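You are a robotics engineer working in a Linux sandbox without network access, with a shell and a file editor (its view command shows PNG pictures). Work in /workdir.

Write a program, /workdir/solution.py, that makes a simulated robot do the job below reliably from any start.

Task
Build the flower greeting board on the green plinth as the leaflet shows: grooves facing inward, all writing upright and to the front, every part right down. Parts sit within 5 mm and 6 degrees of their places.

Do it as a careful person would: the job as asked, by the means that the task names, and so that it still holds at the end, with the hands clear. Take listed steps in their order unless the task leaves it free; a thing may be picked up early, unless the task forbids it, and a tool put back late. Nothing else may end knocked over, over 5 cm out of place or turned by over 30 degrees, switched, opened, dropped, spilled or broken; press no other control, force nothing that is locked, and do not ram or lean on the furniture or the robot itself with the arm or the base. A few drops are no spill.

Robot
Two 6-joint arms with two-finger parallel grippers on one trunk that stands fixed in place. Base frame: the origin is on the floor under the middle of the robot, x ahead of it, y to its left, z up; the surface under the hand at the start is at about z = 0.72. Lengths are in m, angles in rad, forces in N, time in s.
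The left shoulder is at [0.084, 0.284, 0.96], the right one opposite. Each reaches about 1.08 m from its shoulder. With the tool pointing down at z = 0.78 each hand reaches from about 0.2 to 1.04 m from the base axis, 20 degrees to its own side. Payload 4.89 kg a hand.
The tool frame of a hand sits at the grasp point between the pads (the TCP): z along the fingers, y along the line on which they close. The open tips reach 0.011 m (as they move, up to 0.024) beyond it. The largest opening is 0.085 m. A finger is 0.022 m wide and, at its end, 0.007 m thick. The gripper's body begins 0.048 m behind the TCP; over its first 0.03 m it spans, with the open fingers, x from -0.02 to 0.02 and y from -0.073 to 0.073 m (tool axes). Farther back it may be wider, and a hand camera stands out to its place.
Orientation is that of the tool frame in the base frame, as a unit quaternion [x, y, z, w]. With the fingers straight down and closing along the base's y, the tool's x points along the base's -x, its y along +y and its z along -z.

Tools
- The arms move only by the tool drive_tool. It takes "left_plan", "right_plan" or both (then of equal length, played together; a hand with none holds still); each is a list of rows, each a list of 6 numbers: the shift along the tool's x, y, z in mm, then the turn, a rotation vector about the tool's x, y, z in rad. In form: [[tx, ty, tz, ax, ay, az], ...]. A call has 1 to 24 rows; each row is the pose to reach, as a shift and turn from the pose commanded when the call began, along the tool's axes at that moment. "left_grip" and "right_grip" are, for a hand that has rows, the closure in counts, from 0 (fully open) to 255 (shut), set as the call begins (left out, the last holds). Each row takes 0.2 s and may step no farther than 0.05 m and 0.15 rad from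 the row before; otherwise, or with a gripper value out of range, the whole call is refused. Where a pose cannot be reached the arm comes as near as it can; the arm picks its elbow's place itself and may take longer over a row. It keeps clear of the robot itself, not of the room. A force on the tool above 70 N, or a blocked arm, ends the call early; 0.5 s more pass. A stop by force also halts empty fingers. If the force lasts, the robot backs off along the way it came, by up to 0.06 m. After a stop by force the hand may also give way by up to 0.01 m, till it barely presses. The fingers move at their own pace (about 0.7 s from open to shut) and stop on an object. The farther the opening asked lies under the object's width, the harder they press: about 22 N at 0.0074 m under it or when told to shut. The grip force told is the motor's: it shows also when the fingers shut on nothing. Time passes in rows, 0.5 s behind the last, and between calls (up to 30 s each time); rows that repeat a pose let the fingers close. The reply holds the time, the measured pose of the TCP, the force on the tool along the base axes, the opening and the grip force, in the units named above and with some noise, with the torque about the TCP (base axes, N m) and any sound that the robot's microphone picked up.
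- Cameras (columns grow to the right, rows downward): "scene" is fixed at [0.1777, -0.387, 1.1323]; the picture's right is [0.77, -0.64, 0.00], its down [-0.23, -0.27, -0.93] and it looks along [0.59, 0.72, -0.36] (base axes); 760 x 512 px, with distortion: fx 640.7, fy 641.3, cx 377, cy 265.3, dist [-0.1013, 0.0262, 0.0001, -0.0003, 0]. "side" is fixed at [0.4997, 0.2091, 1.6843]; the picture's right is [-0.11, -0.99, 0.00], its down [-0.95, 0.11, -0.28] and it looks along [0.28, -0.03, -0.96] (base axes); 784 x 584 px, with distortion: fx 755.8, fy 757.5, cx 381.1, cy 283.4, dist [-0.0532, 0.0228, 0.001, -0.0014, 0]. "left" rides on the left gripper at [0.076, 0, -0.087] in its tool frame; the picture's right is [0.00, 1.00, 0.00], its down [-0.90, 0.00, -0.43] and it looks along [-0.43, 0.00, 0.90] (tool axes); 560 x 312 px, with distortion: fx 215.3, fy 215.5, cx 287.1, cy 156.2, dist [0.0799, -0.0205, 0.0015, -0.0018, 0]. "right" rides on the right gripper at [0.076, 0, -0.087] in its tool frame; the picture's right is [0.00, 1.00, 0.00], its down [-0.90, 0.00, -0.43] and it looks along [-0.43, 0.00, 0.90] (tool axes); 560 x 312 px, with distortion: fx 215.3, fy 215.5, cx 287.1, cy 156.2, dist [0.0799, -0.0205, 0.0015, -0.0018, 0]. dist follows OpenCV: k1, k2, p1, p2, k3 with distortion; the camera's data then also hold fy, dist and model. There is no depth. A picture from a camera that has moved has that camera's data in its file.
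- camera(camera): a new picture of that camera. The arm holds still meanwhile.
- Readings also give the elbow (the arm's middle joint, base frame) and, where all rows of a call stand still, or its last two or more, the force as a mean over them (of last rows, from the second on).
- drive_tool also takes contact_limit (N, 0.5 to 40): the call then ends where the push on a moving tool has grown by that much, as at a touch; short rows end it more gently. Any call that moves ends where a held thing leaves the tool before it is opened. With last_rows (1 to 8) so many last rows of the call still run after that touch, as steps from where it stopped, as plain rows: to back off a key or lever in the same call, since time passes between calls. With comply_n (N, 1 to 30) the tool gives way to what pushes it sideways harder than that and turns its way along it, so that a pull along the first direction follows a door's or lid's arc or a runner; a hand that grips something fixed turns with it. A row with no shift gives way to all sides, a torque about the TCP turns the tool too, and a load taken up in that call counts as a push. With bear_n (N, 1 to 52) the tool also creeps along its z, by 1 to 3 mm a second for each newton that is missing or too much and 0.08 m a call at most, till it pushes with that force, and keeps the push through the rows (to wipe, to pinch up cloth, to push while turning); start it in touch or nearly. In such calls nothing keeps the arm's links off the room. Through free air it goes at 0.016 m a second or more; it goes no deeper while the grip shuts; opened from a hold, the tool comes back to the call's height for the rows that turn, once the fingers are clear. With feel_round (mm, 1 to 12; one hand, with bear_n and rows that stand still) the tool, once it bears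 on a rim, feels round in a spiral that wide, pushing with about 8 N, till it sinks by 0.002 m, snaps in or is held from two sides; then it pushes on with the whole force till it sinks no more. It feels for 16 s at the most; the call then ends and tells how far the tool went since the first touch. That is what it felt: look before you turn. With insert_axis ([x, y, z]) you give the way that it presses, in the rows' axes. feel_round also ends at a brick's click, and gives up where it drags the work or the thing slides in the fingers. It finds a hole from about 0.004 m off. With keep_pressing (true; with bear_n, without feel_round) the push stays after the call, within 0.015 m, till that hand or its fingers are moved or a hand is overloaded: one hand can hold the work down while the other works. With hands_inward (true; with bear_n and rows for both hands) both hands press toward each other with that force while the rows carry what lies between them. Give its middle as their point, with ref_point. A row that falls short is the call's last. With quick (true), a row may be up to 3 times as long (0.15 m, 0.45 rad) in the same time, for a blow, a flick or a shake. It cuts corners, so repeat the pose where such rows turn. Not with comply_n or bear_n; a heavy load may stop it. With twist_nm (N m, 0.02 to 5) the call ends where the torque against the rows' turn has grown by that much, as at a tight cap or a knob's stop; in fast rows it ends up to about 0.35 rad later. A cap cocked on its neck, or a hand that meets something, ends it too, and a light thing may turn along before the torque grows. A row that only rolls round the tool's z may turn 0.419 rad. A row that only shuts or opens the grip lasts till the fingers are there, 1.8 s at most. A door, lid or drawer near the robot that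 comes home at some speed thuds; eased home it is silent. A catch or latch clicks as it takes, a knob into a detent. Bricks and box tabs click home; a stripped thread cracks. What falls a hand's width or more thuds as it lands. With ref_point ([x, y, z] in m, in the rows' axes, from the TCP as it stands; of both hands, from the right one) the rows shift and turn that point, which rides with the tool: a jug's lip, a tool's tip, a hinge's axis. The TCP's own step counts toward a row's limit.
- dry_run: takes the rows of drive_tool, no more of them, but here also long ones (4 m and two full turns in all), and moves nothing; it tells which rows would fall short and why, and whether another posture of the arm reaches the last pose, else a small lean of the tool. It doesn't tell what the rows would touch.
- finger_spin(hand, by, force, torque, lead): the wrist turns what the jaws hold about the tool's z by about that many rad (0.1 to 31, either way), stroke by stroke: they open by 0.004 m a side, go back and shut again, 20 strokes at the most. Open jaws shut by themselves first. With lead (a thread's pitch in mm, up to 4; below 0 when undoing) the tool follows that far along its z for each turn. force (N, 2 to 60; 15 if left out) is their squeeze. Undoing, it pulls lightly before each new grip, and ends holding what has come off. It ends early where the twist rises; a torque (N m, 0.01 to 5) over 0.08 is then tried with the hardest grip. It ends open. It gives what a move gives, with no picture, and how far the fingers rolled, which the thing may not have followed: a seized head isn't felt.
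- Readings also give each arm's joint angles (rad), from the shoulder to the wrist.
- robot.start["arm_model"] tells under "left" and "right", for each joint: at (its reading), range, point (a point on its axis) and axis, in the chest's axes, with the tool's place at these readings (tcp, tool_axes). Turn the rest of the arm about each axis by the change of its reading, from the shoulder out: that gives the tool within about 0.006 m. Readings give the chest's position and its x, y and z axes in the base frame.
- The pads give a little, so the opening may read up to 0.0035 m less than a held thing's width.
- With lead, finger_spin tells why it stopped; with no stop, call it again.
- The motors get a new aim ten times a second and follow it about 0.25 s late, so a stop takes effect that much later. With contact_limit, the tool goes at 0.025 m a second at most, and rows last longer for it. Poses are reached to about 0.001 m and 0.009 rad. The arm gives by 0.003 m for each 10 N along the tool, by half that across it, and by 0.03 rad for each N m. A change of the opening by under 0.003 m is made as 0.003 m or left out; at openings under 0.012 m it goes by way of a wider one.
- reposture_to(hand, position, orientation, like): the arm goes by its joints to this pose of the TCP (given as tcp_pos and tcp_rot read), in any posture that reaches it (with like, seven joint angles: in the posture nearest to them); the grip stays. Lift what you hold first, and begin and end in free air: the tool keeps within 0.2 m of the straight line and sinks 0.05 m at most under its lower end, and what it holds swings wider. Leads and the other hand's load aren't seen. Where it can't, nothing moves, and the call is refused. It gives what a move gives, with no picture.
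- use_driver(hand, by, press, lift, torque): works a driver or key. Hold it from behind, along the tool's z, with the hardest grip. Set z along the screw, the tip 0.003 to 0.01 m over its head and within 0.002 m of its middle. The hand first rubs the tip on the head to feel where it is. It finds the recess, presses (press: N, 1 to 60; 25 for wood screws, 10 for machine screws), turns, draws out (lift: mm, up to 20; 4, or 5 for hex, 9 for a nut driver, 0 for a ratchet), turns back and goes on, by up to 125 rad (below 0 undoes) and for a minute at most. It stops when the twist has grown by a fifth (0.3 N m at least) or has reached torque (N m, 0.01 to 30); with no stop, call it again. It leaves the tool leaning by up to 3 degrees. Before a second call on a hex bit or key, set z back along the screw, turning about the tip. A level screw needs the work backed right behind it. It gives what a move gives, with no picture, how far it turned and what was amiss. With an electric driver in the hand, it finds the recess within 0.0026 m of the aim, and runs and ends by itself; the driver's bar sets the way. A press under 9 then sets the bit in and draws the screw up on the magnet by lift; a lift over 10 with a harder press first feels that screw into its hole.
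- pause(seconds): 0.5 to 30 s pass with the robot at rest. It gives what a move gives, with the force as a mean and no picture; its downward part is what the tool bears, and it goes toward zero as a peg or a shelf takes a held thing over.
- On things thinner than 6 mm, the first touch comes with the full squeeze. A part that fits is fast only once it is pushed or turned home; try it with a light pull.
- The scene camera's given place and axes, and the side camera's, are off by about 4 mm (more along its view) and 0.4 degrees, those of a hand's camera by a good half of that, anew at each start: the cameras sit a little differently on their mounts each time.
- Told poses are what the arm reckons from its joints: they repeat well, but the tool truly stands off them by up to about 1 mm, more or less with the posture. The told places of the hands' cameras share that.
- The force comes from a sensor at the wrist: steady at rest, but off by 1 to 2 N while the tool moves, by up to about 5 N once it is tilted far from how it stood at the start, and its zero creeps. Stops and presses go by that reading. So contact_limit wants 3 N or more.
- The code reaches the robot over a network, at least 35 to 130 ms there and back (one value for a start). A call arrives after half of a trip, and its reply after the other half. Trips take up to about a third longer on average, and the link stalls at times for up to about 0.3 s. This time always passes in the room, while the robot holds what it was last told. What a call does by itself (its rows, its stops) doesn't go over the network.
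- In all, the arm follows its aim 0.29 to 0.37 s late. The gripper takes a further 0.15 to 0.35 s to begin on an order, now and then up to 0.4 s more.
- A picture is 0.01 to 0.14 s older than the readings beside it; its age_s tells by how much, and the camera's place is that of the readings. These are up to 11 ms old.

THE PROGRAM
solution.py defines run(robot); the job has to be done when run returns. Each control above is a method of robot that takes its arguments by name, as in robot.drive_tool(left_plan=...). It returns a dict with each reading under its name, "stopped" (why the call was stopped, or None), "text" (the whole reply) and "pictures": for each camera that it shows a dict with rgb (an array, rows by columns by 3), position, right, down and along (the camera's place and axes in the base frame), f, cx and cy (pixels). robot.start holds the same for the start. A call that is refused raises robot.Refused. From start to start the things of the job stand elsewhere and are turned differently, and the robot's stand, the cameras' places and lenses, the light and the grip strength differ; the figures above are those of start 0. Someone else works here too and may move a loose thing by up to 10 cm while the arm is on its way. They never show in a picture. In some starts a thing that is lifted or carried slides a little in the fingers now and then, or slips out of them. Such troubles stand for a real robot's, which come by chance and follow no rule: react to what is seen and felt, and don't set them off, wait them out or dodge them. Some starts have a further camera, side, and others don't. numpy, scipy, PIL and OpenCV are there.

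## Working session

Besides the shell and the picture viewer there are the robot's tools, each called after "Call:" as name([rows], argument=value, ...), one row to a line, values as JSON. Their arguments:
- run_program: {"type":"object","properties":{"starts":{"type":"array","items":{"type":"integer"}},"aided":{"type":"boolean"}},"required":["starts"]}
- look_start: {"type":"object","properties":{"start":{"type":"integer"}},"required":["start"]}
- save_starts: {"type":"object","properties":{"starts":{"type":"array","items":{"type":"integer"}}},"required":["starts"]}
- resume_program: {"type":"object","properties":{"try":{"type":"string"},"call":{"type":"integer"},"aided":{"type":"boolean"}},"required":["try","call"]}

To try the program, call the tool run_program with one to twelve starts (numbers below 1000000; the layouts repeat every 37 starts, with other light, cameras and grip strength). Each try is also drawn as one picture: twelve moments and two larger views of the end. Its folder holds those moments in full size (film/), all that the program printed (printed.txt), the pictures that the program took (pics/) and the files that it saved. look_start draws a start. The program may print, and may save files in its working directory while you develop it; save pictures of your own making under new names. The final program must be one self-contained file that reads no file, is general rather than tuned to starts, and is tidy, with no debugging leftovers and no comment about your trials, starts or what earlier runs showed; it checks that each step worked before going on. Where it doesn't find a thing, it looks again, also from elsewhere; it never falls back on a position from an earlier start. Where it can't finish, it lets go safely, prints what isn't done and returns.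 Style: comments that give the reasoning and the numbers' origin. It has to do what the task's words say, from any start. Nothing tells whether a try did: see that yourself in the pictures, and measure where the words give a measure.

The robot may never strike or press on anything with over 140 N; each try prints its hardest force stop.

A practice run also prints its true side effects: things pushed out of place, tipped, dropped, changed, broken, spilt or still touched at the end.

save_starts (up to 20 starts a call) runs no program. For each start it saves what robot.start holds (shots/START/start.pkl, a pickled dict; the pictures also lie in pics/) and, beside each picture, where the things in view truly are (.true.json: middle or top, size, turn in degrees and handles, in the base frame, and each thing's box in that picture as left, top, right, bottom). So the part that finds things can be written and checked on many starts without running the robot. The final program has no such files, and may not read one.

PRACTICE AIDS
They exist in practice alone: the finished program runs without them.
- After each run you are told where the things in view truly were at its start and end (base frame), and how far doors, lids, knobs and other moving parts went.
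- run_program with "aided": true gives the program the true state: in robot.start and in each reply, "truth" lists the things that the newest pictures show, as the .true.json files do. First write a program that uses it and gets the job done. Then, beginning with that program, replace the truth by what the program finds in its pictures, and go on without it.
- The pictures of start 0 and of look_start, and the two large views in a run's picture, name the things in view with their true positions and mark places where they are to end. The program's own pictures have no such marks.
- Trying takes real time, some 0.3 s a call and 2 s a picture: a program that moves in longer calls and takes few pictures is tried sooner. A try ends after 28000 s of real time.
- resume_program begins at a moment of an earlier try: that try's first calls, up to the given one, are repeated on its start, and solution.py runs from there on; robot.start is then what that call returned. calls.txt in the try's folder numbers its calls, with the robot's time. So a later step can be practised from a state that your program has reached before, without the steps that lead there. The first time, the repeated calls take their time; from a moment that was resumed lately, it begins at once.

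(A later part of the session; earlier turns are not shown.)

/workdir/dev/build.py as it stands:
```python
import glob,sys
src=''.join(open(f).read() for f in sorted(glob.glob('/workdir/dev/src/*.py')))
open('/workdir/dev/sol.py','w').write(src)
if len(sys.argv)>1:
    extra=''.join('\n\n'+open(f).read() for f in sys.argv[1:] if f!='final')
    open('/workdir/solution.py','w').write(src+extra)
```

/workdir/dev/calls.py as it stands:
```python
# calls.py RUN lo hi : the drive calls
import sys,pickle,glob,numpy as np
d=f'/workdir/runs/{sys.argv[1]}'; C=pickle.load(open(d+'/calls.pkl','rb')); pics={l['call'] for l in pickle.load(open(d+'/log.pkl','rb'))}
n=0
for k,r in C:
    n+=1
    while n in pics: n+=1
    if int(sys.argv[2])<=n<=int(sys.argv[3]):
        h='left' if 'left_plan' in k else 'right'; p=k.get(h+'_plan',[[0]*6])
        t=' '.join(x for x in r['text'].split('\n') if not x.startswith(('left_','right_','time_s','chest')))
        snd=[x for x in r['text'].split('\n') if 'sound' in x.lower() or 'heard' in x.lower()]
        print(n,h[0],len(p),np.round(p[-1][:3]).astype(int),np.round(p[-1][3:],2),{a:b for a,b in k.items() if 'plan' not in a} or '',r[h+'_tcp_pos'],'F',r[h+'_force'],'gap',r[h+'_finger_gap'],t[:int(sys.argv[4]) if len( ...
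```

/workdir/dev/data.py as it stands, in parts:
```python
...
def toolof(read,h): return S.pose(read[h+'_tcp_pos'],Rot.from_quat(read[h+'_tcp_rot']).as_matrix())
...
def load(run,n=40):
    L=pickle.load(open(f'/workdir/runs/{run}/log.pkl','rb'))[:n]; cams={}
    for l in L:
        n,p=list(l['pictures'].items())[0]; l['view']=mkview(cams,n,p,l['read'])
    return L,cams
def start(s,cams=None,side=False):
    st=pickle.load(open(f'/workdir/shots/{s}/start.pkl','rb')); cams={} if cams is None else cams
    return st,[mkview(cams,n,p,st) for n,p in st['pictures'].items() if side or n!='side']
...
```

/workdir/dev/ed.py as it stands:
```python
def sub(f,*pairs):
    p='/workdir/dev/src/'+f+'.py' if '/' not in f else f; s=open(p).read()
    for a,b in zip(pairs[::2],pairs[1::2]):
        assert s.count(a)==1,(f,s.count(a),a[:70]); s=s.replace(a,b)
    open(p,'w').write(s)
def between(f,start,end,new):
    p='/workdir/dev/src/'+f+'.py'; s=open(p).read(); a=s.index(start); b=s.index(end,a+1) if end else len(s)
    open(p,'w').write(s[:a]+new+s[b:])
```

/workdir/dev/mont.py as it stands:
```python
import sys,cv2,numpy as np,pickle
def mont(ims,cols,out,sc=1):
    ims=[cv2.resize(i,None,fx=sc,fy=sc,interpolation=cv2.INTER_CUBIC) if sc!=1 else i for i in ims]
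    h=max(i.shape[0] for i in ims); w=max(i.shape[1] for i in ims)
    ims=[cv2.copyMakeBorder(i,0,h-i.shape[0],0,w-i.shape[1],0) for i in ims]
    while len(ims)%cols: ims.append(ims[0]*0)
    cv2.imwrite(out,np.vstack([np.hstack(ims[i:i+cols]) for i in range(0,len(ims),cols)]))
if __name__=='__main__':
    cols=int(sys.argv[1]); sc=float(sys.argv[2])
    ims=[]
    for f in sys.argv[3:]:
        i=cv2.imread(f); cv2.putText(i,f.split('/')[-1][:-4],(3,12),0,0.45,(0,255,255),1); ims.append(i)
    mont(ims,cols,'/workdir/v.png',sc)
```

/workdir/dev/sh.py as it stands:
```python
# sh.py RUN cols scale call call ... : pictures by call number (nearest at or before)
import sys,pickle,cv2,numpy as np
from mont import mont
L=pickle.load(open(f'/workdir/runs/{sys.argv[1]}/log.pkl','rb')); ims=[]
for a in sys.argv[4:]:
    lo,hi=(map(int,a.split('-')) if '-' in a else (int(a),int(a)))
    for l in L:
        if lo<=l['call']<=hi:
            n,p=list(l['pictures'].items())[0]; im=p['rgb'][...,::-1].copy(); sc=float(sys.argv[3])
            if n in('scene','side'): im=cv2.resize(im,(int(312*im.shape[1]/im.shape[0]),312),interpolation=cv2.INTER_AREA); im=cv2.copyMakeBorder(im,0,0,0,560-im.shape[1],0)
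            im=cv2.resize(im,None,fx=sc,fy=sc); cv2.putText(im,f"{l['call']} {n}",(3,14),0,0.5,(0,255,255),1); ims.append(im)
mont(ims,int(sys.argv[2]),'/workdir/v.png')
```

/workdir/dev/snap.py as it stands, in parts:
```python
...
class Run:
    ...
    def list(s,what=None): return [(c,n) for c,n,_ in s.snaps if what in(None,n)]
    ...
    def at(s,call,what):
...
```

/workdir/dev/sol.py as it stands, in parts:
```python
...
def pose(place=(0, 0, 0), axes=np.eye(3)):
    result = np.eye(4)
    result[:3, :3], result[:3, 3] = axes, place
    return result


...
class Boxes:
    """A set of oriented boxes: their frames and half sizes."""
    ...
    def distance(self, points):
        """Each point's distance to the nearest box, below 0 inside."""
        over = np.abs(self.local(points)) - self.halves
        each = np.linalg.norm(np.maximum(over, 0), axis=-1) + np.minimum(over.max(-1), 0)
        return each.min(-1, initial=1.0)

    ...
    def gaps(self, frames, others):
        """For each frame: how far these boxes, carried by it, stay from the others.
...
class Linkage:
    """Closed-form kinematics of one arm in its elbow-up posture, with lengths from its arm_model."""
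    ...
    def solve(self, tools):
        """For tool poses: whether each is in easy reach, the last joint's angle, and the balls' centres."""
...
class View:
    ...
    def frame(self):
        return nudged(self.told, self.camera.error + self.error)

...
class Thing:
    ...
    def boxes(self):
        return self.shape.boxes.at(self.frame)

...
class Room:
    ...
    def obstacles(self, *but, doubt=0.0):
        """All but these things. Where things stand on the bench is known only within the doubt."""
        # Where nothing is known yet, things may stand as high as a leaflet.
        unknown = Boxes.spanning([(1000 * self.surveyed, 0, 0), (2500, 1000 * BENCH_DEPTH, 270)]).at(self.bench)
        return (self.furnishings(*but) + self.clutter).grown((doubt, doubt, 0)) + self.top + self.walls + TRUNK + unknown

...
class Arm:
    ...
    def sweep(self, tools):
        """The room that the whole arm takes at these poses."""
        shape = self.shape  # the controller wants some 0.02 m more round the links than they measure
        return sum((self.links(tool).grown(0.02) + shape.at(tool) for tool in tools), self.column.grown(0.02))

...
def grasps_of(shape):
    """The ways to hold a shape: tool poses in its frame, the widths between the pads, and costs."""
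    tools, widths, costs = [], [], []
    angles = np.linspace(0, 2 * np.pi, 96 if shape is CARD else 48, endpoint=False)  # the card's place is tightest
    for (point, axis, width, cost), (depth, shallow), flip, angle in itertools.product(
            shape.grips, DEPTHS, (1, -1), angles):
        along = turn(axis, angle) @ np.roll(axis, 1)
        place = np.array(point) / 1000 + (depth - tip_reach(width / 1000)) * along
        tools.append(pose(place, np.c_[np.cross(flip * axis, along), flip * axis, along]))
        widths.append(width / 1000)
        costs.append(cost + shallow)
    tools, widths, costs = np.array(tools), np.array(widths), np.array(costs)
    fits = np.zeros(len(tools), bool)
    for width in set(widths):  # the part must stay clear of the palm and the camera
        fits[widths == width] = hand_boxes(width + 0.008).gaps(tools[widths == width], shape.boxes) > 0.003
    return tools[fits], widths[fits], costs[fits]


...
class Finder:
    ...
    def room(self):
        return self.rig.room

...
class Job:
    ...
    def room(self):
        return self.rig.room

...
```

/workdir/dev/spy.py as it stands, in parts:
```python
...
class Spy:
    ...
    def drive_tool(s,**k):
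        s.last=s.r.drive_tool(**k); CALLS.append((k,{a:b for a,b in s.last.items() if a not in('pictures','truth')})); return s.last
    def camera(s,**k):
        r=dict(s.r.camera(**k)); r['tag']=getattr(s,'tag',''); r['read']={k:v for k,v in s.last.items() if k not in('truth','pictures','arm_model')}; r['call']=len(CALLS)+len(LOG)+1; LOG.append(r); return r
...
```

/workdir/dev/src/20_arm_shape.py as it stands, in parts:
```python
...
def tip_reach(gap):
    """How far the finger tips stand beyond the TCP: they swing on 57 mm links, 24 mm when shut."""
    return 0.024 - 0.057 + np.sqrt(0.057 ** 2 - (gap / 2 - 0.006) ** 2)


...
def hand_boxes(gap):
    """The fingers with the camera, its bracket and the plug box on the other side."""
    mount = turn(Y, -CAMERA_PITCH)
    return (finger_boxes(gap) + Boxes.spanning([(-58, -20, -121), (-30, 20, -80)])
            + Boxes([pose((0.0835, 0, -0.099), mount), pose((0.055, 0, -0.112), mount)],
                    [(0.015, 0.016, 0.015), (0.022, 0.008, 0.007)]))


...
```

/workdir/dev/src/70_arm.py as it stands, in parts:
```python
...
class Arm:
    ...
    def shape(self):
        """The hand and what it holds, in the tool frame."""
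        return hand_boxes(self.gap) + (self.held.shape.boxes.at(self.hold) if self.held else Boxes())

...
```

View /workdir/v.png

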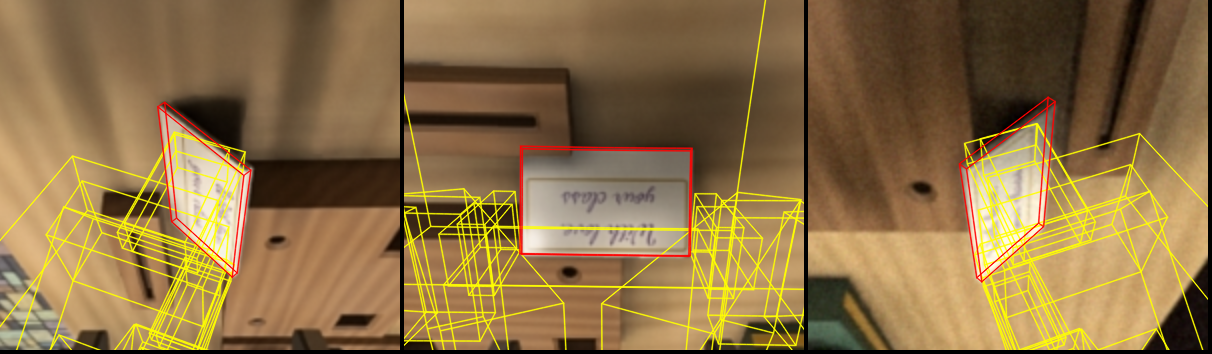

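```bash
cd /workdir/dev; cat > /tmp/e1.py <<'EOF'
from ed import *
sub('80_grasp','''    for width in set(widths):  # the part must stay clear of the palm and the camera
        fits[widths == width] = hand_boxes(width + 0.008).gaps(tools[widths == width], shape.boxes) > 0.003
''','''    for width in set(widths):  # the part must reach 2 mm in between the pads, and stay clear of palm and camera
        among, pads = tools[widths == width], Boxes([pose((tip_reach(width) - 0.019) * Z)], [(0.007, 0.04, 0.019)])
        fits[widths == width] = ((pads.gaps(among, shape.boxes) < -0.002)
                                 & (hand_boxes(width + 0.008).gaps(among, shape.boxes) > 0.003))
''')
EOF
PYTHONPATH=.:$PYTHONPATH python /tmp/e1.py; python build.py; sed -n '/^class Linkage/,$p' src/20_arm_shape.py; sed -n '1,/    def route/p' src/70_arm.py; ls ../runs/017_start3/ ../runs/017_start3/film
```

```text
class Linkage:
    """Closed-form kinematics of one arm in its elbow-up posture, with lengths from its arm_model."""

    # Balls that cover the links: (from point, to point, how many, radius). Points as in solve().
    LINKS = ((0, 1, 7, 0.062), (1, 2, 2, 0.066), (2, 3, 8, 0.048), (4, 5, 4, 0.046),
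             (5, 6, 3, 0.044), (7, 8, 7, 0.041))
    RADII = np.concatenate([[radius] * count for _, _, count, radius in LINKS])

    def __init__(self, model, chest):
        points, across = np.array(model["point"]) + chest, np.array(model["axis"][1])
        self.base = points[0]
        self.offsets = (points - self.base) @ across
        flat = points - np.outer(self.offsets, across)
        self.upper, self.fore = np.linalg.norm(flat[3] - flat[1]), np.linalg.norm(flat[4] - flat[3])
        last_axis = np.array(model["axis"][6])
        self.wrist = np.linalg.norm(np.cross(points[6] - points[5], last_axis))
        self.tool = abs((np.array(model["tcp"]) + chest - points[5]) @ last_axis)
        self.roll_limit, self.nod_range = model["range"][6][1], model["range"][4]

    def solve(self, tools):
        """For tool poses: whether each is in easy reach, the last joint's angle, and the balls' centres."""
        along, side = tools[:, :3, 2], self.offsets[5]
        centre = tools[:, :3, 3] - self.tool * along
        reach = centre - self.base
        radius = np.maximum(np.hypot(reach[:, 0], reach[:, 1]), abs(side))
        heading = np.arctan2(reach[:, 1], reach[:, 0]) - np.arcsin(side / radius)
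        ahead = np.stack([np.cos(heading), np.sin(heading), 0 * heading], 1)
        across = np.cross(Z, ahead)
        bend = np.cross(along, across)
        fifth = unit(bend)
        wrist = centre - self.wrist * fifth
        out, up = np.sum((wrist - self.base) * ahead, 1), wrist[:, 2] - self.base[2]
        cosine = (out ** 2 + up ** 2 - self.upper ** 2 - self.fore ** 2) / (2 * self.upper * self.fore)
        knee = np.arccos(np.clip(cosine, -1, 1))
        lean = np.arctan2(out, up) - np.arctan2(self.fore * np.sin(knee),
                                                self.upper + self.fore * np.cos(knee))
        elbow = self.base + self.upper * (np.sin(lean)[:, None] * ahead + np.cos(lean)[:, None] * Z)
        roll = np.arctan2(np.sum(fifth * tools[:, :3, 1], 1), -np.sum(fifth * tools[:, :3, 0], 1))
        nod = lean + knee + np.arctan2(fifth[:, 2], np.sum(fifth * ahead, 1))  # the first wrist joint
        # Margins: the elbow neither stretched nor folded, the wrist away from its singular posture
        # and not turned back on itself, its joints short of their stops.
        good = ((knee > 0.3) & (knee < 2.7) & (lean > -1.3) & (radius > 0.19)
                & (np.linalg.norm(bend, axis=1) > 0.35) & (np.sum(fifth * ahead, 1) > -0.3)
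                & (nod > self.nod_range[0] + 0.15) & (nod < self.nod_range[1] - 0.15)
                & (np.abs(roll) < self.roll_limit - 0.06))
        inner, outer = self.offsets[1] * across, self.offsets[3] * across
        forearm_end = wrist - side * across + outer
        points = (self.base + inner, elbow + inner, elbow + outer, forearm_end,
                  forearm_end, wrist - 0.012 * fifth, centre + 0.005 * fifth,
                  centre - 0.012 * along, tools[:, :3, 3] - 0.125 * along)
        balls = [points[a] + share * (points[b] - points[a])
                 for a, b, count, _ in self.LINKS for share in np.linspace(0, 1, count)]
        # The body ends flat at 0.1 m behind the TCP; the last ball also covers its rim.
        return good, roll, np.stack(balls, 1)



# ---------------------------------------------------------------------------------------- the arms

MARGIN = 0.015  # kept from everything on free ways: the model is good to about 5 mm, and rows cut corners


def pointing_down(heading, pitch=0.0):
    """Tool axes with the camera looking toward the heading; a pitch leans the fingers that way too."""
    return turn(Z, heading) @ np.diag([-1.0, 1, -1]) @ turn(Y, -pitch)


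def line(first, second, shift=0.012, swing=0.05):
    """Poses at most so far apart on the straight way, both ends included."""
    length, angle = apart(first, second)
    return between(first, second, np.linspace(0, 1, 2 + int(max(length / shift, angle / swing))))


def lines(poses, *steps):
    return np.concatenate([line(a, b, *steps) for a, b in zip(poses, poses[1:])])


def carrying_toll(room, shape, frames):
    """What a metre costs with a part at these frames. It should travel over the bench and low, in case it
    falls, but above the 62 mm of the loose parts, which someone may have moved."""
    places = apply(inverse(room.bench), frames[:, :3] @ np.r_[shape.middle, 1])
    lowest = (shape.corners @ frames[:, 2, :3].T).min(0) + frames[:, 2, 3] - BENCH_Z
    return 1 + 8 * np.maximum(lowest - 0.08, 0) + 3 * ramp(lowest, 0.075, 0.05) + 6 * ramp(places[:, :2].min(1), 0.08, 0)


class Arm:
    """One arm: its readings, its shape, and the ways that it can take."""

    def __init__(self, name, start):
        self.name, self.linkage = name, Linkage(start["arm_model"][name], start["chest position"])
        self.column = Boxes([pose(self.linkage.base - 0.04 * Z)], [(0.075, 0.075, 0.125)])
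        self.held = None  # the thing in the fingers
        self.random = np.random.default_rng(3)
        self.read(start)

    @property
    def hold(self):
        """The held thing's pose in the tool frame."""
        return inverse(self.tool) @ self.held.frame if self.held else None

    def read(self, reply):
        hold = self.hold
        self.tool = pose(reply[self.name + "_tcp_pos"], Rotation.from_quat(reply[self.name + "_tcp_rot"]).as_matrix())
        self.gap = float(np.clip(reply[self.name + "_finger_gap"], 0, FULL_GAP))
        if self.held:
            self.held.frame = self.tool @ hold

    @property
    def shape(self):
        """The hand and what it holds, in the tool frame."""
        return hand_boxes(self.gap) + (self.held.shape.boxes.at(self.hold) if self.held else Boxes())

    def links(self, tool):
        """A box round each link, from the shoulder out."""
        balls, boxes = iter(self.linkage.solve(tool[None])[2][0]), Boxes()
        for _, _, count, radius in Linkage.LINKS:
            first, *_, last = itertools.islice(balls, count)
            along = unit(last - first)
            across = unit(np.cross(along, (0.01, 0.02, 1)))
            boxes += Boxes([pose((first + last) / 2, np.c_[across, np.cross(along, across), along])],
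                           [(radius, radius, np.linalg.norm(last - first) / 2 + 0.7 * radius)])
        return boxes

    def sweep(self, tools):
        """The room that the whole arm takes at these poses."""
        shape = self.shape  # the controller wants some 0.02 m more round the links than they measure
        return sum((self.links(tool).grown(0.02) + shape.at(tool) for tool in tools), self.column.grown(0.02))

    def clearance(self, tools, shape, obstacles, links_need=0.0):
        """For each pose: whether it is in reach, and how far the arm stays off the obstacles and itself."""
        good, _, balls = self.linkage.solve(tools)
        gaps = shape.gaps(tools, obstacles + self.column)
        for part in (slice(2, 17), slice(17, None)):  # the long links, then the wrist; the shoulder stays put
            nearby = obstacles.near(balls[:, part], 0.1)
            gaps = np.minimum(gaps, (nearby.distance(balls[:, part]) - Linkage.RADII[part]).min(1) - links_need)
        own = (balls[:, :17] - tools[:, None, :3, 3]) @ tools[:, :3, :3]
        return good, np.minimum(gaps, (shape.distance(own) - Linkage.RADII[:17]).min(1) - 0.01)

    def free(self, tools, shape, obstacles, margin=MARGIN):
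        result = self.linkage.solve(tools)[0]
        if result.any():
            result[result] = self.clearance(tools[result], shape, obstacles)[1] > margin
        return result

    def stations(self, start, goal, count):
        """Poses that a way may lead through: above and behind both ends, and at random round about."""
        random = self.random
        poses = [shifted(end, Z * up - back * end[:3, 2]) for end in (start, goal)
                 for up, back in ((0.03, 0), (0.06, 0), (0.1, 0), (0.15, 0), (0.22, 0), (0, 0.06), (0.05, 0.12))]
        for middle in between(start, goal, random.random(count)):
            if random.random() < 0.6:
                middle[:3, :3] = pointing_down(random.uniform(-np.pi, np.pi), random.normal(0, 0.25))
            inward = random.uniform(0, 0.4) * (self.linkage.base - middle[:3, 3]) * (1, 1, 0)
            poses.append(shifted(middle, inward * random.integers(2) + random.normal(0, 0.06, 3) + 0.08 * Z))
        return np.array(poses)

    def route(self, start, goal, shape, obstacles, toll=None):
../runs/017_start3/:
calls.pkl
calls.txt
debug.txt
film
film.png
log.pkl
pics
printed.txt
snaps.pkl
solution.py

../runs/017_start3/film:
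00_0s.png
01_220s.png
02_615s.png
03_811s.png
04_911s.png
05_1023s.png
06_1073s.png
07_1198s.png
08_1301s.png
09_1434s.png
10_1671s.png
11_1696s.png
```

```bash
cd /workdir/dev; cat > /tmp/t.py <<'EOF'
from snap import *
R=Run('017_start3')
C=pickle.load(open(R.dir+'/calls.pkl','rb'))
job,(arm,)=R.at(521,'set_down')
c=[x for x in C if x['call'] in(521,522)] if isinstance(C[0],dict) else None
print(type(C[0]), C[0].keys() if isinstance(C[0],dict) else C[0])
EOF
PYTHONPATH=.:$PYTHONPATH python /tmp/t.py; cat spy.py; sed -n '/^class Room/,/^class Search/p' src/60_room.py
```

```text
<class 'tuple'> ({'left_plan': [[-32.28664344073462, -0.6793169348461303, -7.726551412635896, 0.0, -0.062151775262871925, 0.0], [-64.57328688146924, -1.3586338696922606, -15.453102825271792, 0.0, -0.12430355052574386, 0.0], [-64.57328688146924, -1.3586338696922606, -15.453102825271792, 0.0, -0.12430355052574386, 0.0], [-64.57328688146924, -1.3586338696922606, -15.453102825271792, 0.0, -0.12430355052574386, 0.0]]}, {'stopped': None, 'text': "time_s: 2.0\nleft_tcp_pos: [0.659, 0.3211, 1.0358]\nleft_tcp_rot: [0.0, 0.998, -0.002, 0.061]\nleft_force: [-0.5, -0.2, -0.2]\nleft_mean force: [0.23, -0.79, 0.09]\nleft_torque: [0.04, -0.07, 0.02]\nleft_finger_gap: 0.0852\nleft_finger_force: 0.0\nleft_joint angles: [-0.063, 0.208, 0.0, 1.653, 1.981, 1.56, -0.063]\nleft_elbow: [0.148, 0.4192, 1.3761]\nright_tcp_pos: [0.5469, -0.1225, 1.02]\nright_tcp_rot: [0.0, 1.0, 0.002, 0.0]\nright_force: [-0.2, 0.0, -0.1]\nright_mean force: [-0.09, 0.05, 0.02]\nright_torque: [0.01, -0.03, -0.01]\nright_finger_gap: 0.0852\nright_finger_force: 0.1\nright_joint angles: [0.309, 0.188, 0.0, 1.682, 1.871, 1.567, 0.311]\nright_elbow: [0.134, -0.3889, 1.3779]\nleft joints allow a turn about the tool's z of: [2.967, -2.967]\nchest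 position: [-0.0001, -0.0, 0.9601]\nchest axes: [[1.0, 0.0, 0.0], [0.0, 1.0, 0.0], [0.0, 0.0, 1.0]]", 'time_s': 2.0, 'left_tcp_pos': [0.659, 0.3211, 1.0358], 'left_tcp_rot': [0.0, 0.998, -0.002, 0.061], 'left_force': [-0.5, -0.2, -0.2], 'left_mean force': [0.23, -0.79, 0.09], 'left_torque': [0.04, -0.07, 0.02], 'left_finger_gap': 0.0852, 'left_finger_force': 0.0, 'left_joint angles': [-0.063, 0.208, 0.0, 1.653, 1.981, 1.56, -0.063], 'left_elbow': [0.148, 0.4192, 1.3761], 'right_tcp_pos': [0.5469, -0.1225, 1.02], 'right_tcp_rot': [0.0, 1.0, 0.002, 0.0], 'right_force': [-0.2, 0.0, -0.1], 'right_mean force': [-0.09, 0.05, 0.02], 'right_torque': [0.01, -0.03, -0.01], 'right_finger_gap': 0.0852, 'right_finger_force': 0.1, 'right_joint angles': [0.309, 0.188, 0.0, 1.682, 1.871, 1.567, 0.311], 'right_elbow': [0.134, -0.3889, 1.3779], "left joints allow a turn about the tool's z of": [2.967, -2.967], 'chest position': [-0.0001, -0.0, 0.9601], 'chest axes': [[1.0, 0.0, 0.0], [0.0, 1.0, 0.0], [0.0, 0.0, 1.0]]})
import pickle,time
LOG=[]; CALLS=[]
class Spy:
    def __init__(s,r,side=False):
        s.r=r; s.start=dict(r.start); s.Refused=r.Refused; s.last=r.start; LOG.clear(); CALLS.clear()
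        if not side and 'pictures' in s.start: s.start['pictures']={k:v for k,v in s.start['pictures'].items() if k!='side'}
    def drive_tool(s,**k):
        s.last=s.r.drive_tool(**k); CALLS.append((k,{a:b for a,b in s.last.items() if a not in('pictures','truth')})); return s.last
    def camera(s,**k):
        r=dict(s.r.camera(**k)); r['tag']=getattr(s,'tag',''); r['read']={k:v for k,v in s.last.items() if k not in('truth','pictures','arm_model')}; r['call']=len(CALLS)+len(LOG)+1; LOG.append(r); return r
    def save(s):
        pickle.dump(LOG,open('log.pkl','wb')); pickle.dump(CALLS,open('calls.pkl','wb'))
class Room:
    """Everything that the arms must keep clear of."""

    def __init__(self, bench):
        self.bench, self.things, self.stands, self.clutter = bench, [], {}, Boxes()
        depth, wall = 1000 * BENCH_DEPTH, -1000 * SIDE_WALL
        self.top = Boxes.spanning([(0, 0, -700), (2500, depth, 0)]).at(bench)
        self.walls = Boxes.spanning([(wall - 300, -2000, -700), (wall, depth, 1500)],
                                    [(wall, depth, 0), (2500, depth + 300, 1500)]).at(bench)
        self.surveyed = 0.0  # how far along the bench all things are known

    def furnishings(self, *but):
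        """The boxes of what stands on the bench."""
        return sum([thing.boxes for thing in self.things if thing not in but] + list(self.stands.values()), Boxes())

    def obstacles(self, *but, doubt=0.0):
        """All but these things. Where things stand on the bench is known only within the doubt."""
        # Where nothing is known yet, things may stand as high as a leaflet.
        unknown = Boxes.spanning([(1000 * self.surveyed, 0, 0), (2500, 1000 * BENCH_DEPTH, 270)]).at(self.bench)
        return (self.furnishings(*but) + self.clutter).grown((doubt, doubt, 0)) + self.top + self.walls + TRUNK + unknown

    def stand_of(self, thing):
        """The block that a thing stands in, if it is upright at the height for that; blocks are square to the bench."""
        standing = thing.upright and thing.frame[2, 3] < BENCH_Z + 0.012
        return thing.shape.stand.at(pose(thing.frame[:3, 3], self.bench[:3, :3])) if standing else Boxes()

    def scatter(self, count=250000):
        """Random points over the bench as far as the arms reach, most of them low."""
        shares = np.random.default_rng(2).random((count, 3)) ** (1, 1, 2.5)
        return apply(self.bench, shares * (1.2, BENCH_DEPTH, 0.18) + (0, 0, 0.002))

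    def note_clutter(self, views):
        """Boxes for other things: where two views show something unknown on the bench and none bare wood."""
        cell, heights = 0.012, np.arange(0.008, 0.2, 0.012)
        grid = np.stack(np.meshgrid(np.arange(0, 1.2, cell), np.arange(0, BENCH_DEPTH, cell), heights), -1)
        points, known = apply(self.bench, grid), self.furnishings().grown(0.008)
        filled, bare = np.zeros(grid.shape[:3], int), np.zeros(grid.shape[:3], bool)
        for view in views:
            other = ndimage.binary_opening(view.layer("wood") < 0.3, np.ones((2, 2)))
            on_bench = view.ranges(self.top.grown((-0.01, -0.01, 0))) < view.ranges(known + self.walls)
            row, column, shown = view.locate(points)
            # Widened by half a cell (4 pixels from the survey's height), so that thin things count.
            filled += shown & ndimage.binary_dilation(other & on_bench & (view.robot_ranges > 8), iterations=4)[row, column]
            bare |= shown & on_bench[row, column] & ~ndimage.binary_dilation(other, iterations=4)[row, column]
        standing = np.logical_and.accumulate(~bare, axis=2) & (filled >= 2)
        tops = ndimage.maximum_filter((standing * (heights + cell / 2)).max(2), 2)[1::2, 1::2]  # 2 x 2 to a box
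        places = np.dstack([grid[1::2, 1::2, 0, :2] - cell / 2, tops / 2])[tops > 0]
        self.clutter = Boxes([pose(p) for p in places], [(cell, cell, p[2]) for p in places]).at(self.bench)

    def clear_away(self, thing):
        """Drops the clutter that has turned out to be this thing."""
        keep = thing.boxes.distance(self.clutter.frames[:, :3, 3]) > 0.02
        self.clutter = Boxes(self.clutter.frames[keep], self.clutter.halves[keep])


class Search:
```

```bash
cd /workdir/dev; cat > /tmp/t.py <<'EOF'
from snap import *
R=Run('017_start3')
C=pickle.load(open(R.dir+'/calls.pkl','rb'))
job,(arm,)=R.at(521,'set_down')
r=[x[1] for x in C if x[1]['stopped'] and 'forearm' in x[1]['stopped']][0]
print(r['text'][:900])
T=toolof(r,'right'); TL=toolof(r,'left'); print(T[:3,2])
balls=arm.linkage.solve(T[None])[2][0]; ob=job.room.obstacles(arm.held)
for i,b in enumerate(balls):
    d=[(t.boxes.distance(b)-S.Linkage.RADII[i],t.shape.name) for t in job.room.things if t is not arm.held]
    if 8<i<22: print(i,b*1000,'%.0f'%((ob.distance(b)-S.Linkage.RADII[i])*1000),'%.0f %s'%(min(d)[0]*1000,min(d)[1]), '%.0f'%((job.rig.arms[0].sweep([TL]).distance(b)-S.Linkage.RADII[i])*1000))
EOF
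PYTHONPATH=.:$PYTHONPATH python /tmp/t.py; python sh.py 017_start3 3 0.9 516-534 | tail -3
```

```text
time_s: 977.4
left_tcp_pos: [0.8289, 0.2136, 1.0061]
left_tcp_rot: [0.817, 0.545, -0.158, 0.104]
left_force: [-0.4, -1.1, -0.5]
left_mean force: [-0.04, -1.67, 0.08]
left_torque: [0.08, -0.04, -0.04]
left_finger_gap: 0.0852
left_finger_force: 0.1
left_joint angles: [-0.012, 0.824, 0.0, 0.754, 1.417, 1.223, -2.007]
left_elbow: [0.3718, 0.417, 1.249]
right_tcp_pos: [0.73, 0.2979, 0.7846]
right_tcp_rot: [-0.331, 0.777, 0.215, 0.491]
right_force: [-4.2, -1.2, 0.8]
right_mean force: [-4.04, -1.32, 0.74]
right_torque: [-0.06, -0.22, -0.33]
right_finger_gap: 0.0356
right_finger_force: 32.2
right_joint angles: [0.644, 1.342, 0.0, 0.951, 3.417, 1.415, -0.063]
right_elbow: [0.3872, -0.1661, 1.0559]
right joints allow a turn about the tool's z of: [2.967, -2.967]
the right forearm leant on something, up to 75 N
chest position: [-0.0002, -0.0, 0.9601]
chest axes: [[1.0, 0.0, 0.0001], [0.0, 1.0, 0.0]
[ 0.62  0.66 -0.43]
9 [ 386.54 -165.67 1056.45] 278 327 name card 326
10 [ 420.13 -140.42 1019.44] 274 276 name card 314
11 [ 453.72 -115.17  982.43] 226 226 name card 311
12 [487.31 -89.92 945.42] 176 176 name card 317
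13 [520.9  -64.67 908.41] 127 127 name card 331
14 [554.49 -39.43 871.4 ] 81 81 name card 317
15 [588.08 -14.18 834.39] 48 48 name card 296
16 [621.67  11.07 797.38] 29 41 name card 282
17 [621.67  11.07 797.38] 31 43 name card 284
18 [594.87  43.86 793.77] 28 76 name card 281
19 [568.07  76.65 790.16] 24 113 name card 283
20 [541.26 109.44 786.55] 21 152 name card 291
21 [541.26 109.44 786.55] 23 154 name card 293
```

```bash
cd /workdir/dev; cat > /tmp/t.py <<'EOF'
from snap import *
R=Run('017_start3'); last=None
for l in R.L:
    for t in l.get('truth',[]):
        if 'card' in t['name'] and l['call']<700:
            k=(tuple(np.round(t['centre'],3)),t['yaw'],t['tilt'])
            if k!=last: print(l['call'],k); last=k
job,(arm,)=R.at(521,'set_down'); print(job.steps[7].part.middle, job.steps[7].part.frame[:3,0])
m=R.start['arm_model']['right']; print(np.array(m['point'])*1000, arm.linkage.offsets*1000,arm.linkage.wrist,arm.linkage.tool)
EOF
PYTHONPATH=.:$PYTHONPATH python /tmp/t.py
```

```text
2 ((np.float64(0.62), np.float64(-0.105), np.float64(0.745)), -90.0, 0)
529 ((np.float64(0.623), np.float64(-0.104), np.float64(0.745)), -90.0, 11)
[ 0.62 -0.1   0.74] [-0.    1.   -0.01]
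[[  60.  -420.     0. ]
 [  18.  -288.6    0. ]
 [  18.  -288.6    0. ]
 [ 133.5 -389.1  417.5]
 [ 490.3 -275.1  302. ]
 [ 451.6 -154.1  302. ]
 [ 546.9 -123.2  202.1]] [  0.   137.95 137.95   7.04   6.95 133.99 134.39] 0.10003045117460187 0.24205748
```

View /workdir/v.png

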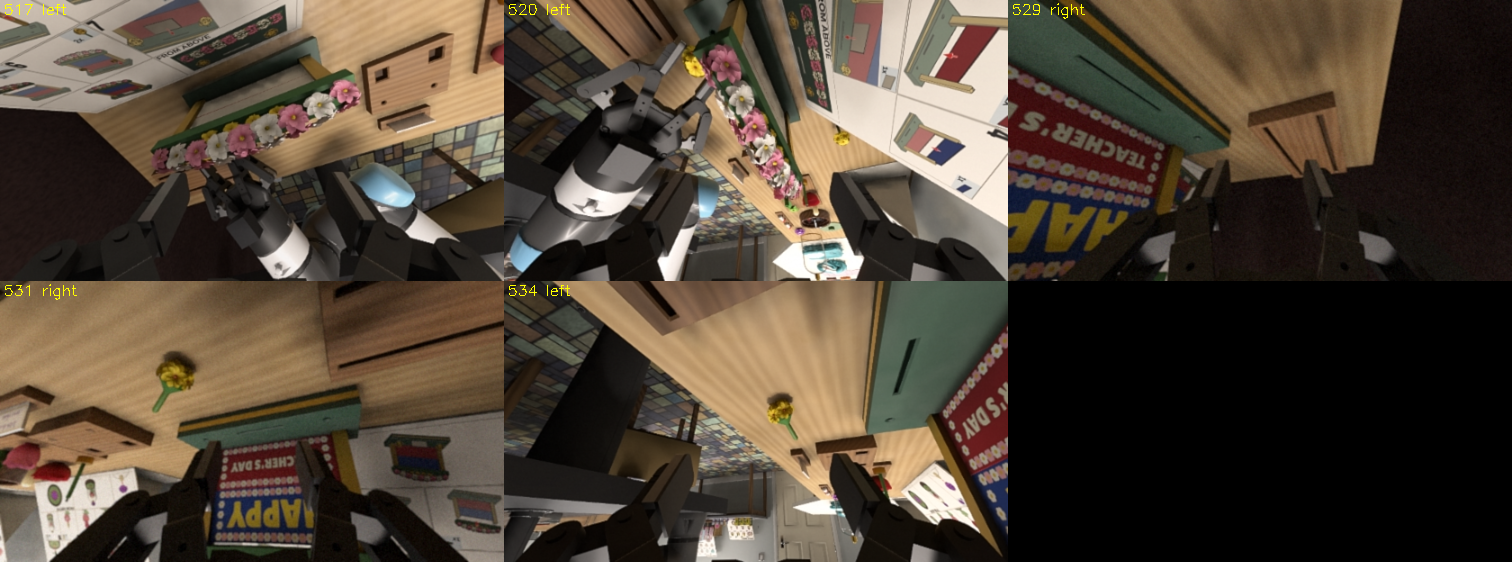

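```bash
cd /workdir/dev; python calls.py 017_start3 346 350 60; grep -n "^34[6-9]" ../runs/017_start3/calls.txt | cut -c1-120; cat > ../solution.py <<'EOF'
import numpy as np
from scipy.spatial.transform import Rotation
def run(robot):
    r=robot.start
    def R(r): return Rotation.from_quat(r['right_tcp_rot']).as_matrix()
    def show(t,r): print(t,r['time_s'],r['right_tcp_pos'],r['right_tcp_rot'],r['right_force'],r['stopped'],[ (x['centre'],x['tilt']) for x in r.get('truth',[]) if 'posy' in x['name'] or 'plinth' in x['name']][:3])
    def move(d,n,**k):
        v=R(r).T@np.array(d,float); return robot.drive_tool(right_plan=[[*(v*min(i+1,n)/n),0,0,0] for i in range(n+1)],**k)
    show('start',r); z0=r['right_tcp_pos'][2]
    for off in ((0,0),(2,0),(-2,-2)):
        r=move((*off,-14),4,contact_limit=6); show('near',r)
        r=robot.drive_tool(right_plan=[[0]*6]*3,bear_n=10,feel_round=4,insert_axis=list(R(r).T@[0,0,-1])); show('feel',r)
        print([l for l in r['text'].split('\n') if ':' not in l[:22] or 'stop' in l or 'fe' in l[:12]])
        show('pic',{**r,**robot.camera(camera='scene')})
        r=move((0,0,0),1); show('hold',r)
        r=move((0,0,1000*(z0-r['right_tcp_pos'][2])),8,contact_limit=6); show('up',r)
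EOF
```

```text
348 r 3 [1 0 2] [ 0.01 -0.01  0.  ]  [0.7479, 0.2347, 0.8146] F [-4.9, -0.2, 0.2] gap 0.0356 right joints allow a turn about the tool's z of: [2.793, -3. 
349 r 15 [23 -1 13] [ 0.  0. -0.] {'contact_limit': 6} [0.7483, 0.2344, 0.7962] F [-5.4, -0.4, 0.4] gap 0.0356 right joints allow a turn about the tool's z of: [2.793, -3. 
350 r 6 [-16   0  -9] [-0.  0. -0.] {'contact_limit': 4.5} [0.7485, 0.2344, 0.8147] F [-4.6, 0.5, -0.4] gap 0.0356 right joints allow a turn about the tool's z of: [2.793, -3. 
346:346 732.4 s drive_tool
347:347 732.5 s camera
348:348 732.6 s camera
349:349 732.8 s camera
```

Call:
resume_program(try="017_start3", call=348, aided=true)

```text
start 3: the program ran to its end; ended at 779 s after 15 calls; force stops 0; side effects: fb posy2 is still touched; picture: runs/018_start3/film.png
truly, at the start (base frame, m): green plinth middle [0.789, 0.151, 0.734], turned -90.0 degrees; red lettered panel middle [0.618, 0.355, 0.759], turned -90.0 degrees; blue lettered panel middle [0.682, 0.355, 0.759], turned -90.0 degrees; gold grooved post middle [0.735, -0.065, 0.812], turned -180.0 degrees; yellow posy middle [0.909, -0.047, 0.748], turned 65.0 degrees; gold grooved post middle [0.735, -0.145, 0.812], turned -180.0 degrees; yellow posy middle [0.841, -0.101, 0.748], turned 46.0 degrees; pink flower crown middle [0.634, 0.076, 0.751], turned 106.0 degrees; white name card middle [0.62, -0.105, 0.745], turned -90.0 degrees; narrow pink petal cup middle [0.695, -0.242, 0.749], turned -90.0 degrees; sleeve with two leaves middle [0.695, -0.325, 0.747], turned -90.0 degrees; stem with a brass nut middle [0.777, -0.242, 0.772], turned -90.0 degrees; wide red petal cup middle [0.777, -0.33, 0.747], turned -90.0 degrees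; flower board leaflet middle [0.958, 0.248, 0.853], turned -91.0 degrees; pale green calyx middle [0.695, -0.412, 0.738], turned -90.0 degrees
truly, at the end (base frame, m): green plinth middle [0.787, 0.149, 0.734], turned -89.0 degrees; red lettered panel middle [0.807, 0.149, 0.781], turned -89.0 degrees; blue lettered panel middle [0.807, 0.15, 0.847], turned -89.0 degrees; gold grooved post middle [0.806, 0.249, 0.812], turned -89.0 degrees; yellow posy middle [0.909, -0.047, 0.748], turned 65.0 degrees; gold grooved post middle [0.809, 0.049, 0.812], turned 91.0 degrees; yellow posy middle [0.758, 0.236, 0.795], turned 9.0 degrees; pink flower crown middle [0.807, 0.149, 0.914], turned 91.0 degrees; white name card middle [0.62, -0.105, 0.745], turned -90.0 degrees; flower board leaflet middle [0.958, 0.248, 0.853], turned -91.0 degrees
8, 0.7978] [-0.17, 0.849, 0.105, 0.489] [-4.7, -0.2, 0.6] None [([0.787, 0.149, 0.734], 0), ([0.909, -0.047, 0.748], 0), ([0.76, 0.236, 0.776], 0)]
feel 765.3 [0.7453, 0.2304, 0.7781] [-0.172, 0.844, 0.112, 0.495] [-4.7, 0.2, 1.2] stopped in row 3 (right hand): it sank and bears again, or is held from two sides; the commanded pose is now the measured one [([0.787, 0.149, 0.734], 0), ([0.909, -0.047, 0.748], 0), ([0.758, 0.236, 0.756], 1)]
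["right joints allow a turn about the tool's z of: [2.793, -3.142]", 'the right tool went since the first touch: [-0.0013, -0.0003, -0.0186]', 'stopped in row 3 (right hand): it sank and bears again, or is held from two sides; the commanded pose is now the measured one']
pic 765.3 [0.7453, 0.2304, 0.7781] [-0.172, 0.844, 0.112, 0.495] [-4.7, 0.2, 1.2] None [([0.787, 0.149, 0.734], 0), ([0.909, -0.047, 0.748], 0), ([0.758, 0.236, 0.756], 1)]
hold 766.7 [0.7453, 0.2304, 0.7781] [-0.171, 0.844, 0.111, 0.495] [-4.5, -0.2, 0.5] None [([0.787, 0.149, 0.734], 0), ([0.909, -0.047, 0.748], 0), ([0.758, 0.236, 0.756], 1)]
up 769.3 [0.7453, 0.2303, 0.8167] [-0.171, 0.844, 0.111, 0.495] [-4.7, 0.2, -0.1] None [([0.787, 0.149, 0.734], 0), ([0.909, -0.047, 0.748], 0), ([0.758, 0.236, 0.795], 1)]
near 771.1 [0.7436, 0.2288, 0.802] [-0.171, 0.844, 0.111, 0.495] [-4.4, -0.4, -0.3] None [([0.787, 0.149, 0.734], 0), ([0.909, -0.047, 0.748], 0), ([0.757, 0.234, 0.78], 1)]
feel 775.1 [0.7439, 0.2298, 0.7776] [-0.172, 0.837, 0.116, 0.506] [-4.9, -0.3, 1.5] stopped in row 3 (right hand): it sank and bears again, or is held from two sides; the commanded pose is now the measured one [([0.787, 0.149, 0.734], 0), ([0.909, -0.047, 0.748], 0), ([0.758, 0.236, 0.756], 2)]
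["right joints allow a turn about the tool's z of: [2.793, -3.142]", 'the right tool went since the first touch: [-0.0001, 0.0005, -0.0178]', 'stopped in row 3 (right hand): it sank and bears again, or is held from two sides; the commanded pose is now the measured one']
pic 775.1 [0.7439, 0.2298, 0.7776] [-0.172, 0.837, 0.116, 0.506] [-4.9, -0.3, 1.5] None [([0.787, 0.149, 0.734], 0), ([0.909, -0.047, 0.748], 0), ([0.758, 0.236, 0.756], 2)]
hold 776.5 [0.7439, 0.2298, 0.7777] [-0.171, 0.838, 0.115, 0.505] [-4.6, -0.1, 0.5] None [([0.787, 0.149, 0.734], 0), ([0.909, -0.047, 0.748], 0), ([0.758, 0.236, 0.756], 2)]
up 779.1 [0.7436, 0.2297, 0.8166] [-0.171, 0.838, 0.115, 0.505] [-5.3, -0.1, -0.3] None [([0.787, 0.149, 0.734], 0), ([0.909, -0.047, 0.748], 0), ([0.758, 0.236, 0.795], 2)]
```

```bash
cd /workdir/dev; cat ../runs/018_start3/printed.txt | head -8 | cut -c1-330; sed -n '/^class Rig/,/def drive/p' src/70_arm.py; cat t_plan.py | head -50
```

```text
start 732.6 [0.7476, 0.2341, 0.8165] [-0.168, 0.85, 0.099, 0.489] [-5.0, 0.2, 0.2] None [([0.789, 0.151, 0.734], 0), ([0.909, -0.047, 0.748], 0), ([0.761, 0.239, 0.794], 0)]
near 734.5 [0.7477, 0.2339, 0.8028] [-0.168, 0.85, 0.099, 0.489] [-4.7, -0.5, -0.2] None [([0.789, 0.151, 0.734], 0), ([0.909, -0.047, 0.748], 0), ([0.761, 0.239, 0.78], 0)]
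feel 753.5 [0.7447, 0.2302, 0.7781] [-0.169, 0.847, 0.104, 0.493] [-3.9, -1.9, 7.9] None [([0.788, 0.148, 0.734], 0), ([0.909, -0.047, 0.748], 0), ([0.758, 0.236, 0.756], 0)]
["right joints allow a turn about the tool's z of: [2.793, -3.142]", 'the right tool went since the first touch: [-0.0026, -0.0037, -0.0002]']
pic 753.5 [0.7447, 0.2302, 0.7781] [-0.169, 0.847, 0.104, 0.493] [-3.9, -1.9, 7.9] None [([0.788, 0.148, 0.734], 0), ([0.909, -0.047, 0.748], 0), ([0.758, 0.236, 0.756], 0)]
hold 754.8 [0.7446, 0.2302, 0.7781] [-0.169, 0.847, 0.104, 0.494] [-3.9, -1.7, 7.8] None [([0.788, 0.148, 0.734], 0), ([0.909, -0.047, 0.748], 0), ([0.758, 0.236, 0.756], 0)]
up 757.4 [0.7445, 0.2309, 0.8118] [-0.17, 0.849, 0.105, 0.489] [-4.7, -0.1, -0.3] None [([0.787, 0.149, 0.734], 0), ([0.909, -0.047, 0.748], 0), ([0.758, 0.236, 0.789], 0)]
near 759.2 [0.747, 0.2308, 0.7978] [-0.17, 0.849, 0.105, 0.489] [-4.7, -0.2, 0.6] None [([0.787, 0.149, 0.734], 0), ([0.909, -0.047, 0.748], 0), ([0.76, 0.236, 0.776], 0)]
class Rig:
    """Both arms and the cameras, moved with the room in mind."""

    def __init__(self, robot):
        self.robot, self.arms = robot, [Arm(name, robot.start) for name in HANDS]
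        self.cameras = {name: Camera(name) for name in robot.start["pictures"]}
        self.first_views = [self.view(name, picture) for name, picture in robot.start["pictures"].items()]
        self.room, self.random = Room(bench_corner(self.first_views)), np.random.default_rng(4)

    def other(self, arm):
        return self.arms[arm is self.arms[0]]

    def view(self, name, picture):
        cover = Boxes()
        for arm in self.arms:
            links = arm.links(arm.tool)
            if arm.name == name:  # its camera lies within the boxes of the wrist and of the camera itself
                cover += finger_boxes(arm.gap).at(arm.tool) + Boxes(links.frames[:3], links.halves[:3])
            else:
                cover += hand_boxes(arm.gap).at(arm.tool) + links
        return View(self.cameras[name], picture, cover.grown(0.002) + TRUNK)

    def look(self, name):
        return self.view(name, self.robot.camera(camera=name)["pictures"][name])

    def fixed_views(self):
        return [self.look(name) for name in self.cameras if name not in HANDS]

    def call(self, arm, rows, **options):
        """One call of drive_tool; returns why it was stopped, if it was."""
        try:
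            reply = self.robot.drive_tool(**{arm.name + "_plan": [[float(v) for v in row] for row in rows]}, **options)
        except self.robot.Refused as refusal:
            raise Trouble(f"the {arm.name} arm refused a move: {refusal}")
        gaps, stopped = [each.gap for each in self.arms], reply["stopped"] or ""
        for each in self.arms:
            each.read(reply)
        for each, gap in zip(self.arms, gaps):
            if each.held and (each.gap < gap - min(0.006, 0.6 * gap) or each is arm and "left the tool" in stopped):
                part, each.held = each.held, None
                self.room.things.remove(part)
                raise Trouble(f"the {part.shape.name} slipped out of the {each.name} hand")
        return stopped

    def grip(self, arm, gap):
        """Sets the opening (85 mm at 0 counts, shut at 255) and waits for the fingers."""
        self.call(arm, np.zeros((6, 6)), **{arm.name + "_grip": round(255 * (1 - np.clip(gap / FULL_GAP, 0, 1)))})

    def drive(self, arm, poses, shift=0.04, touch=None):
from fake import *
from cols import things
import time
np.set_printoptions(suppress=True,linewidth=170,precision=2)
def setup(s):
    job=S.Job(Fake(s)); T=truths([things(s)] if isinstance(things(s),list) else [list(things(s).values())])
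    red=[t for sh,t in T if sh is S.RED_PANEL][0]
    B=S.pose([*red['centre'][:2],0.72],S.turn(S.Z,np.radians(red['yaw'])))@S.pose((-.135,-.068,0))
    room=job.rig.room=S.Room(B); room.surveyed=0.95
    lf=[S.apply(S.inverse(B),t['centre']) for t in things(s) if 'leaflet' in t['name'] and 'flower' in t['name']]
    x,y=(lf[0][0],lf[0][1]-.0965) if lf else {23:(.28,.34),29:(.225,.328)}.get(s,(.25,.325))
    for p in ((x,y,0),(.95,.335,0)): room.things.append(S.Thing(S.LEAFLET,B@S.pose(p)))
    room.clutter=S.Boxes.spanning([(730,60,0),(950,250,100)]).at(B)
    for th in [job.plinth]+[st.part for st in job.steps]:
        m=[x for x in T if x[0] is th.shape]
        if not m: print(s,'no truth',th.shape.name); continue
        T.pop([x is m[0] for x in T].index(True)); th.frame=trueframe(m[0][1],th.shape); th.sides_known=True; room.things.append(th); room.stands[th]=room.stand_of(th)
    return job
def first(g):
    try: return next(g,None)
    except S.Trouble as t: print(t)
if __name__=='__main__':
  for s in map(int,sys.argv[1:]):
    job=setup(s); out=[]; t0=time.time()
    p=job.plinth.frame; job.check_plinth=job.fit_with_board=lambda *a:None; job.find_plinth=lambda:None; out.append('%.1f'%job.front_cost(p,.004)); job.make_room()
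    if job.plinth.frame is not p: out.append('PUSHED(%s,%.1f,%.1f)'%((1e3*S.difference(p,job.plinth.frame)).round(),job.front_cost(job.plinth.frame,.002),job.front_cost(job.plinth.frame,.004)))
    for st in job.steps:
        if st.part in job.room.things:
            lift=S.lift_for(st.part,job.room); c=first(job.pick_choices(st,lift))
            if c is None: out.append('NONE')
            else:
                arm,g,w=c; t0_=arm.tool; arm.tool=st.part.frame@g; arm.held=st.part; arm.gap=w; hc=job.hover_choices(arm,st); arm.gap=.085; arm.held=None; arm.tool=t0_
                t1=np.degrees(np.arccos(-(st.part.frame@g)[2,2].clip(-1,1)))
                out.append('%s%d%s'%(arm.name[0],round(t1),'' if hc else 'PASS'))
        else: job.room.things.append(st.part); out.append('-')
        st.part.frame=job.plinth.frame@st.seat
    print(s,' '.join(out),'%.0fs'%(time.time()-t0),flush=True)
```

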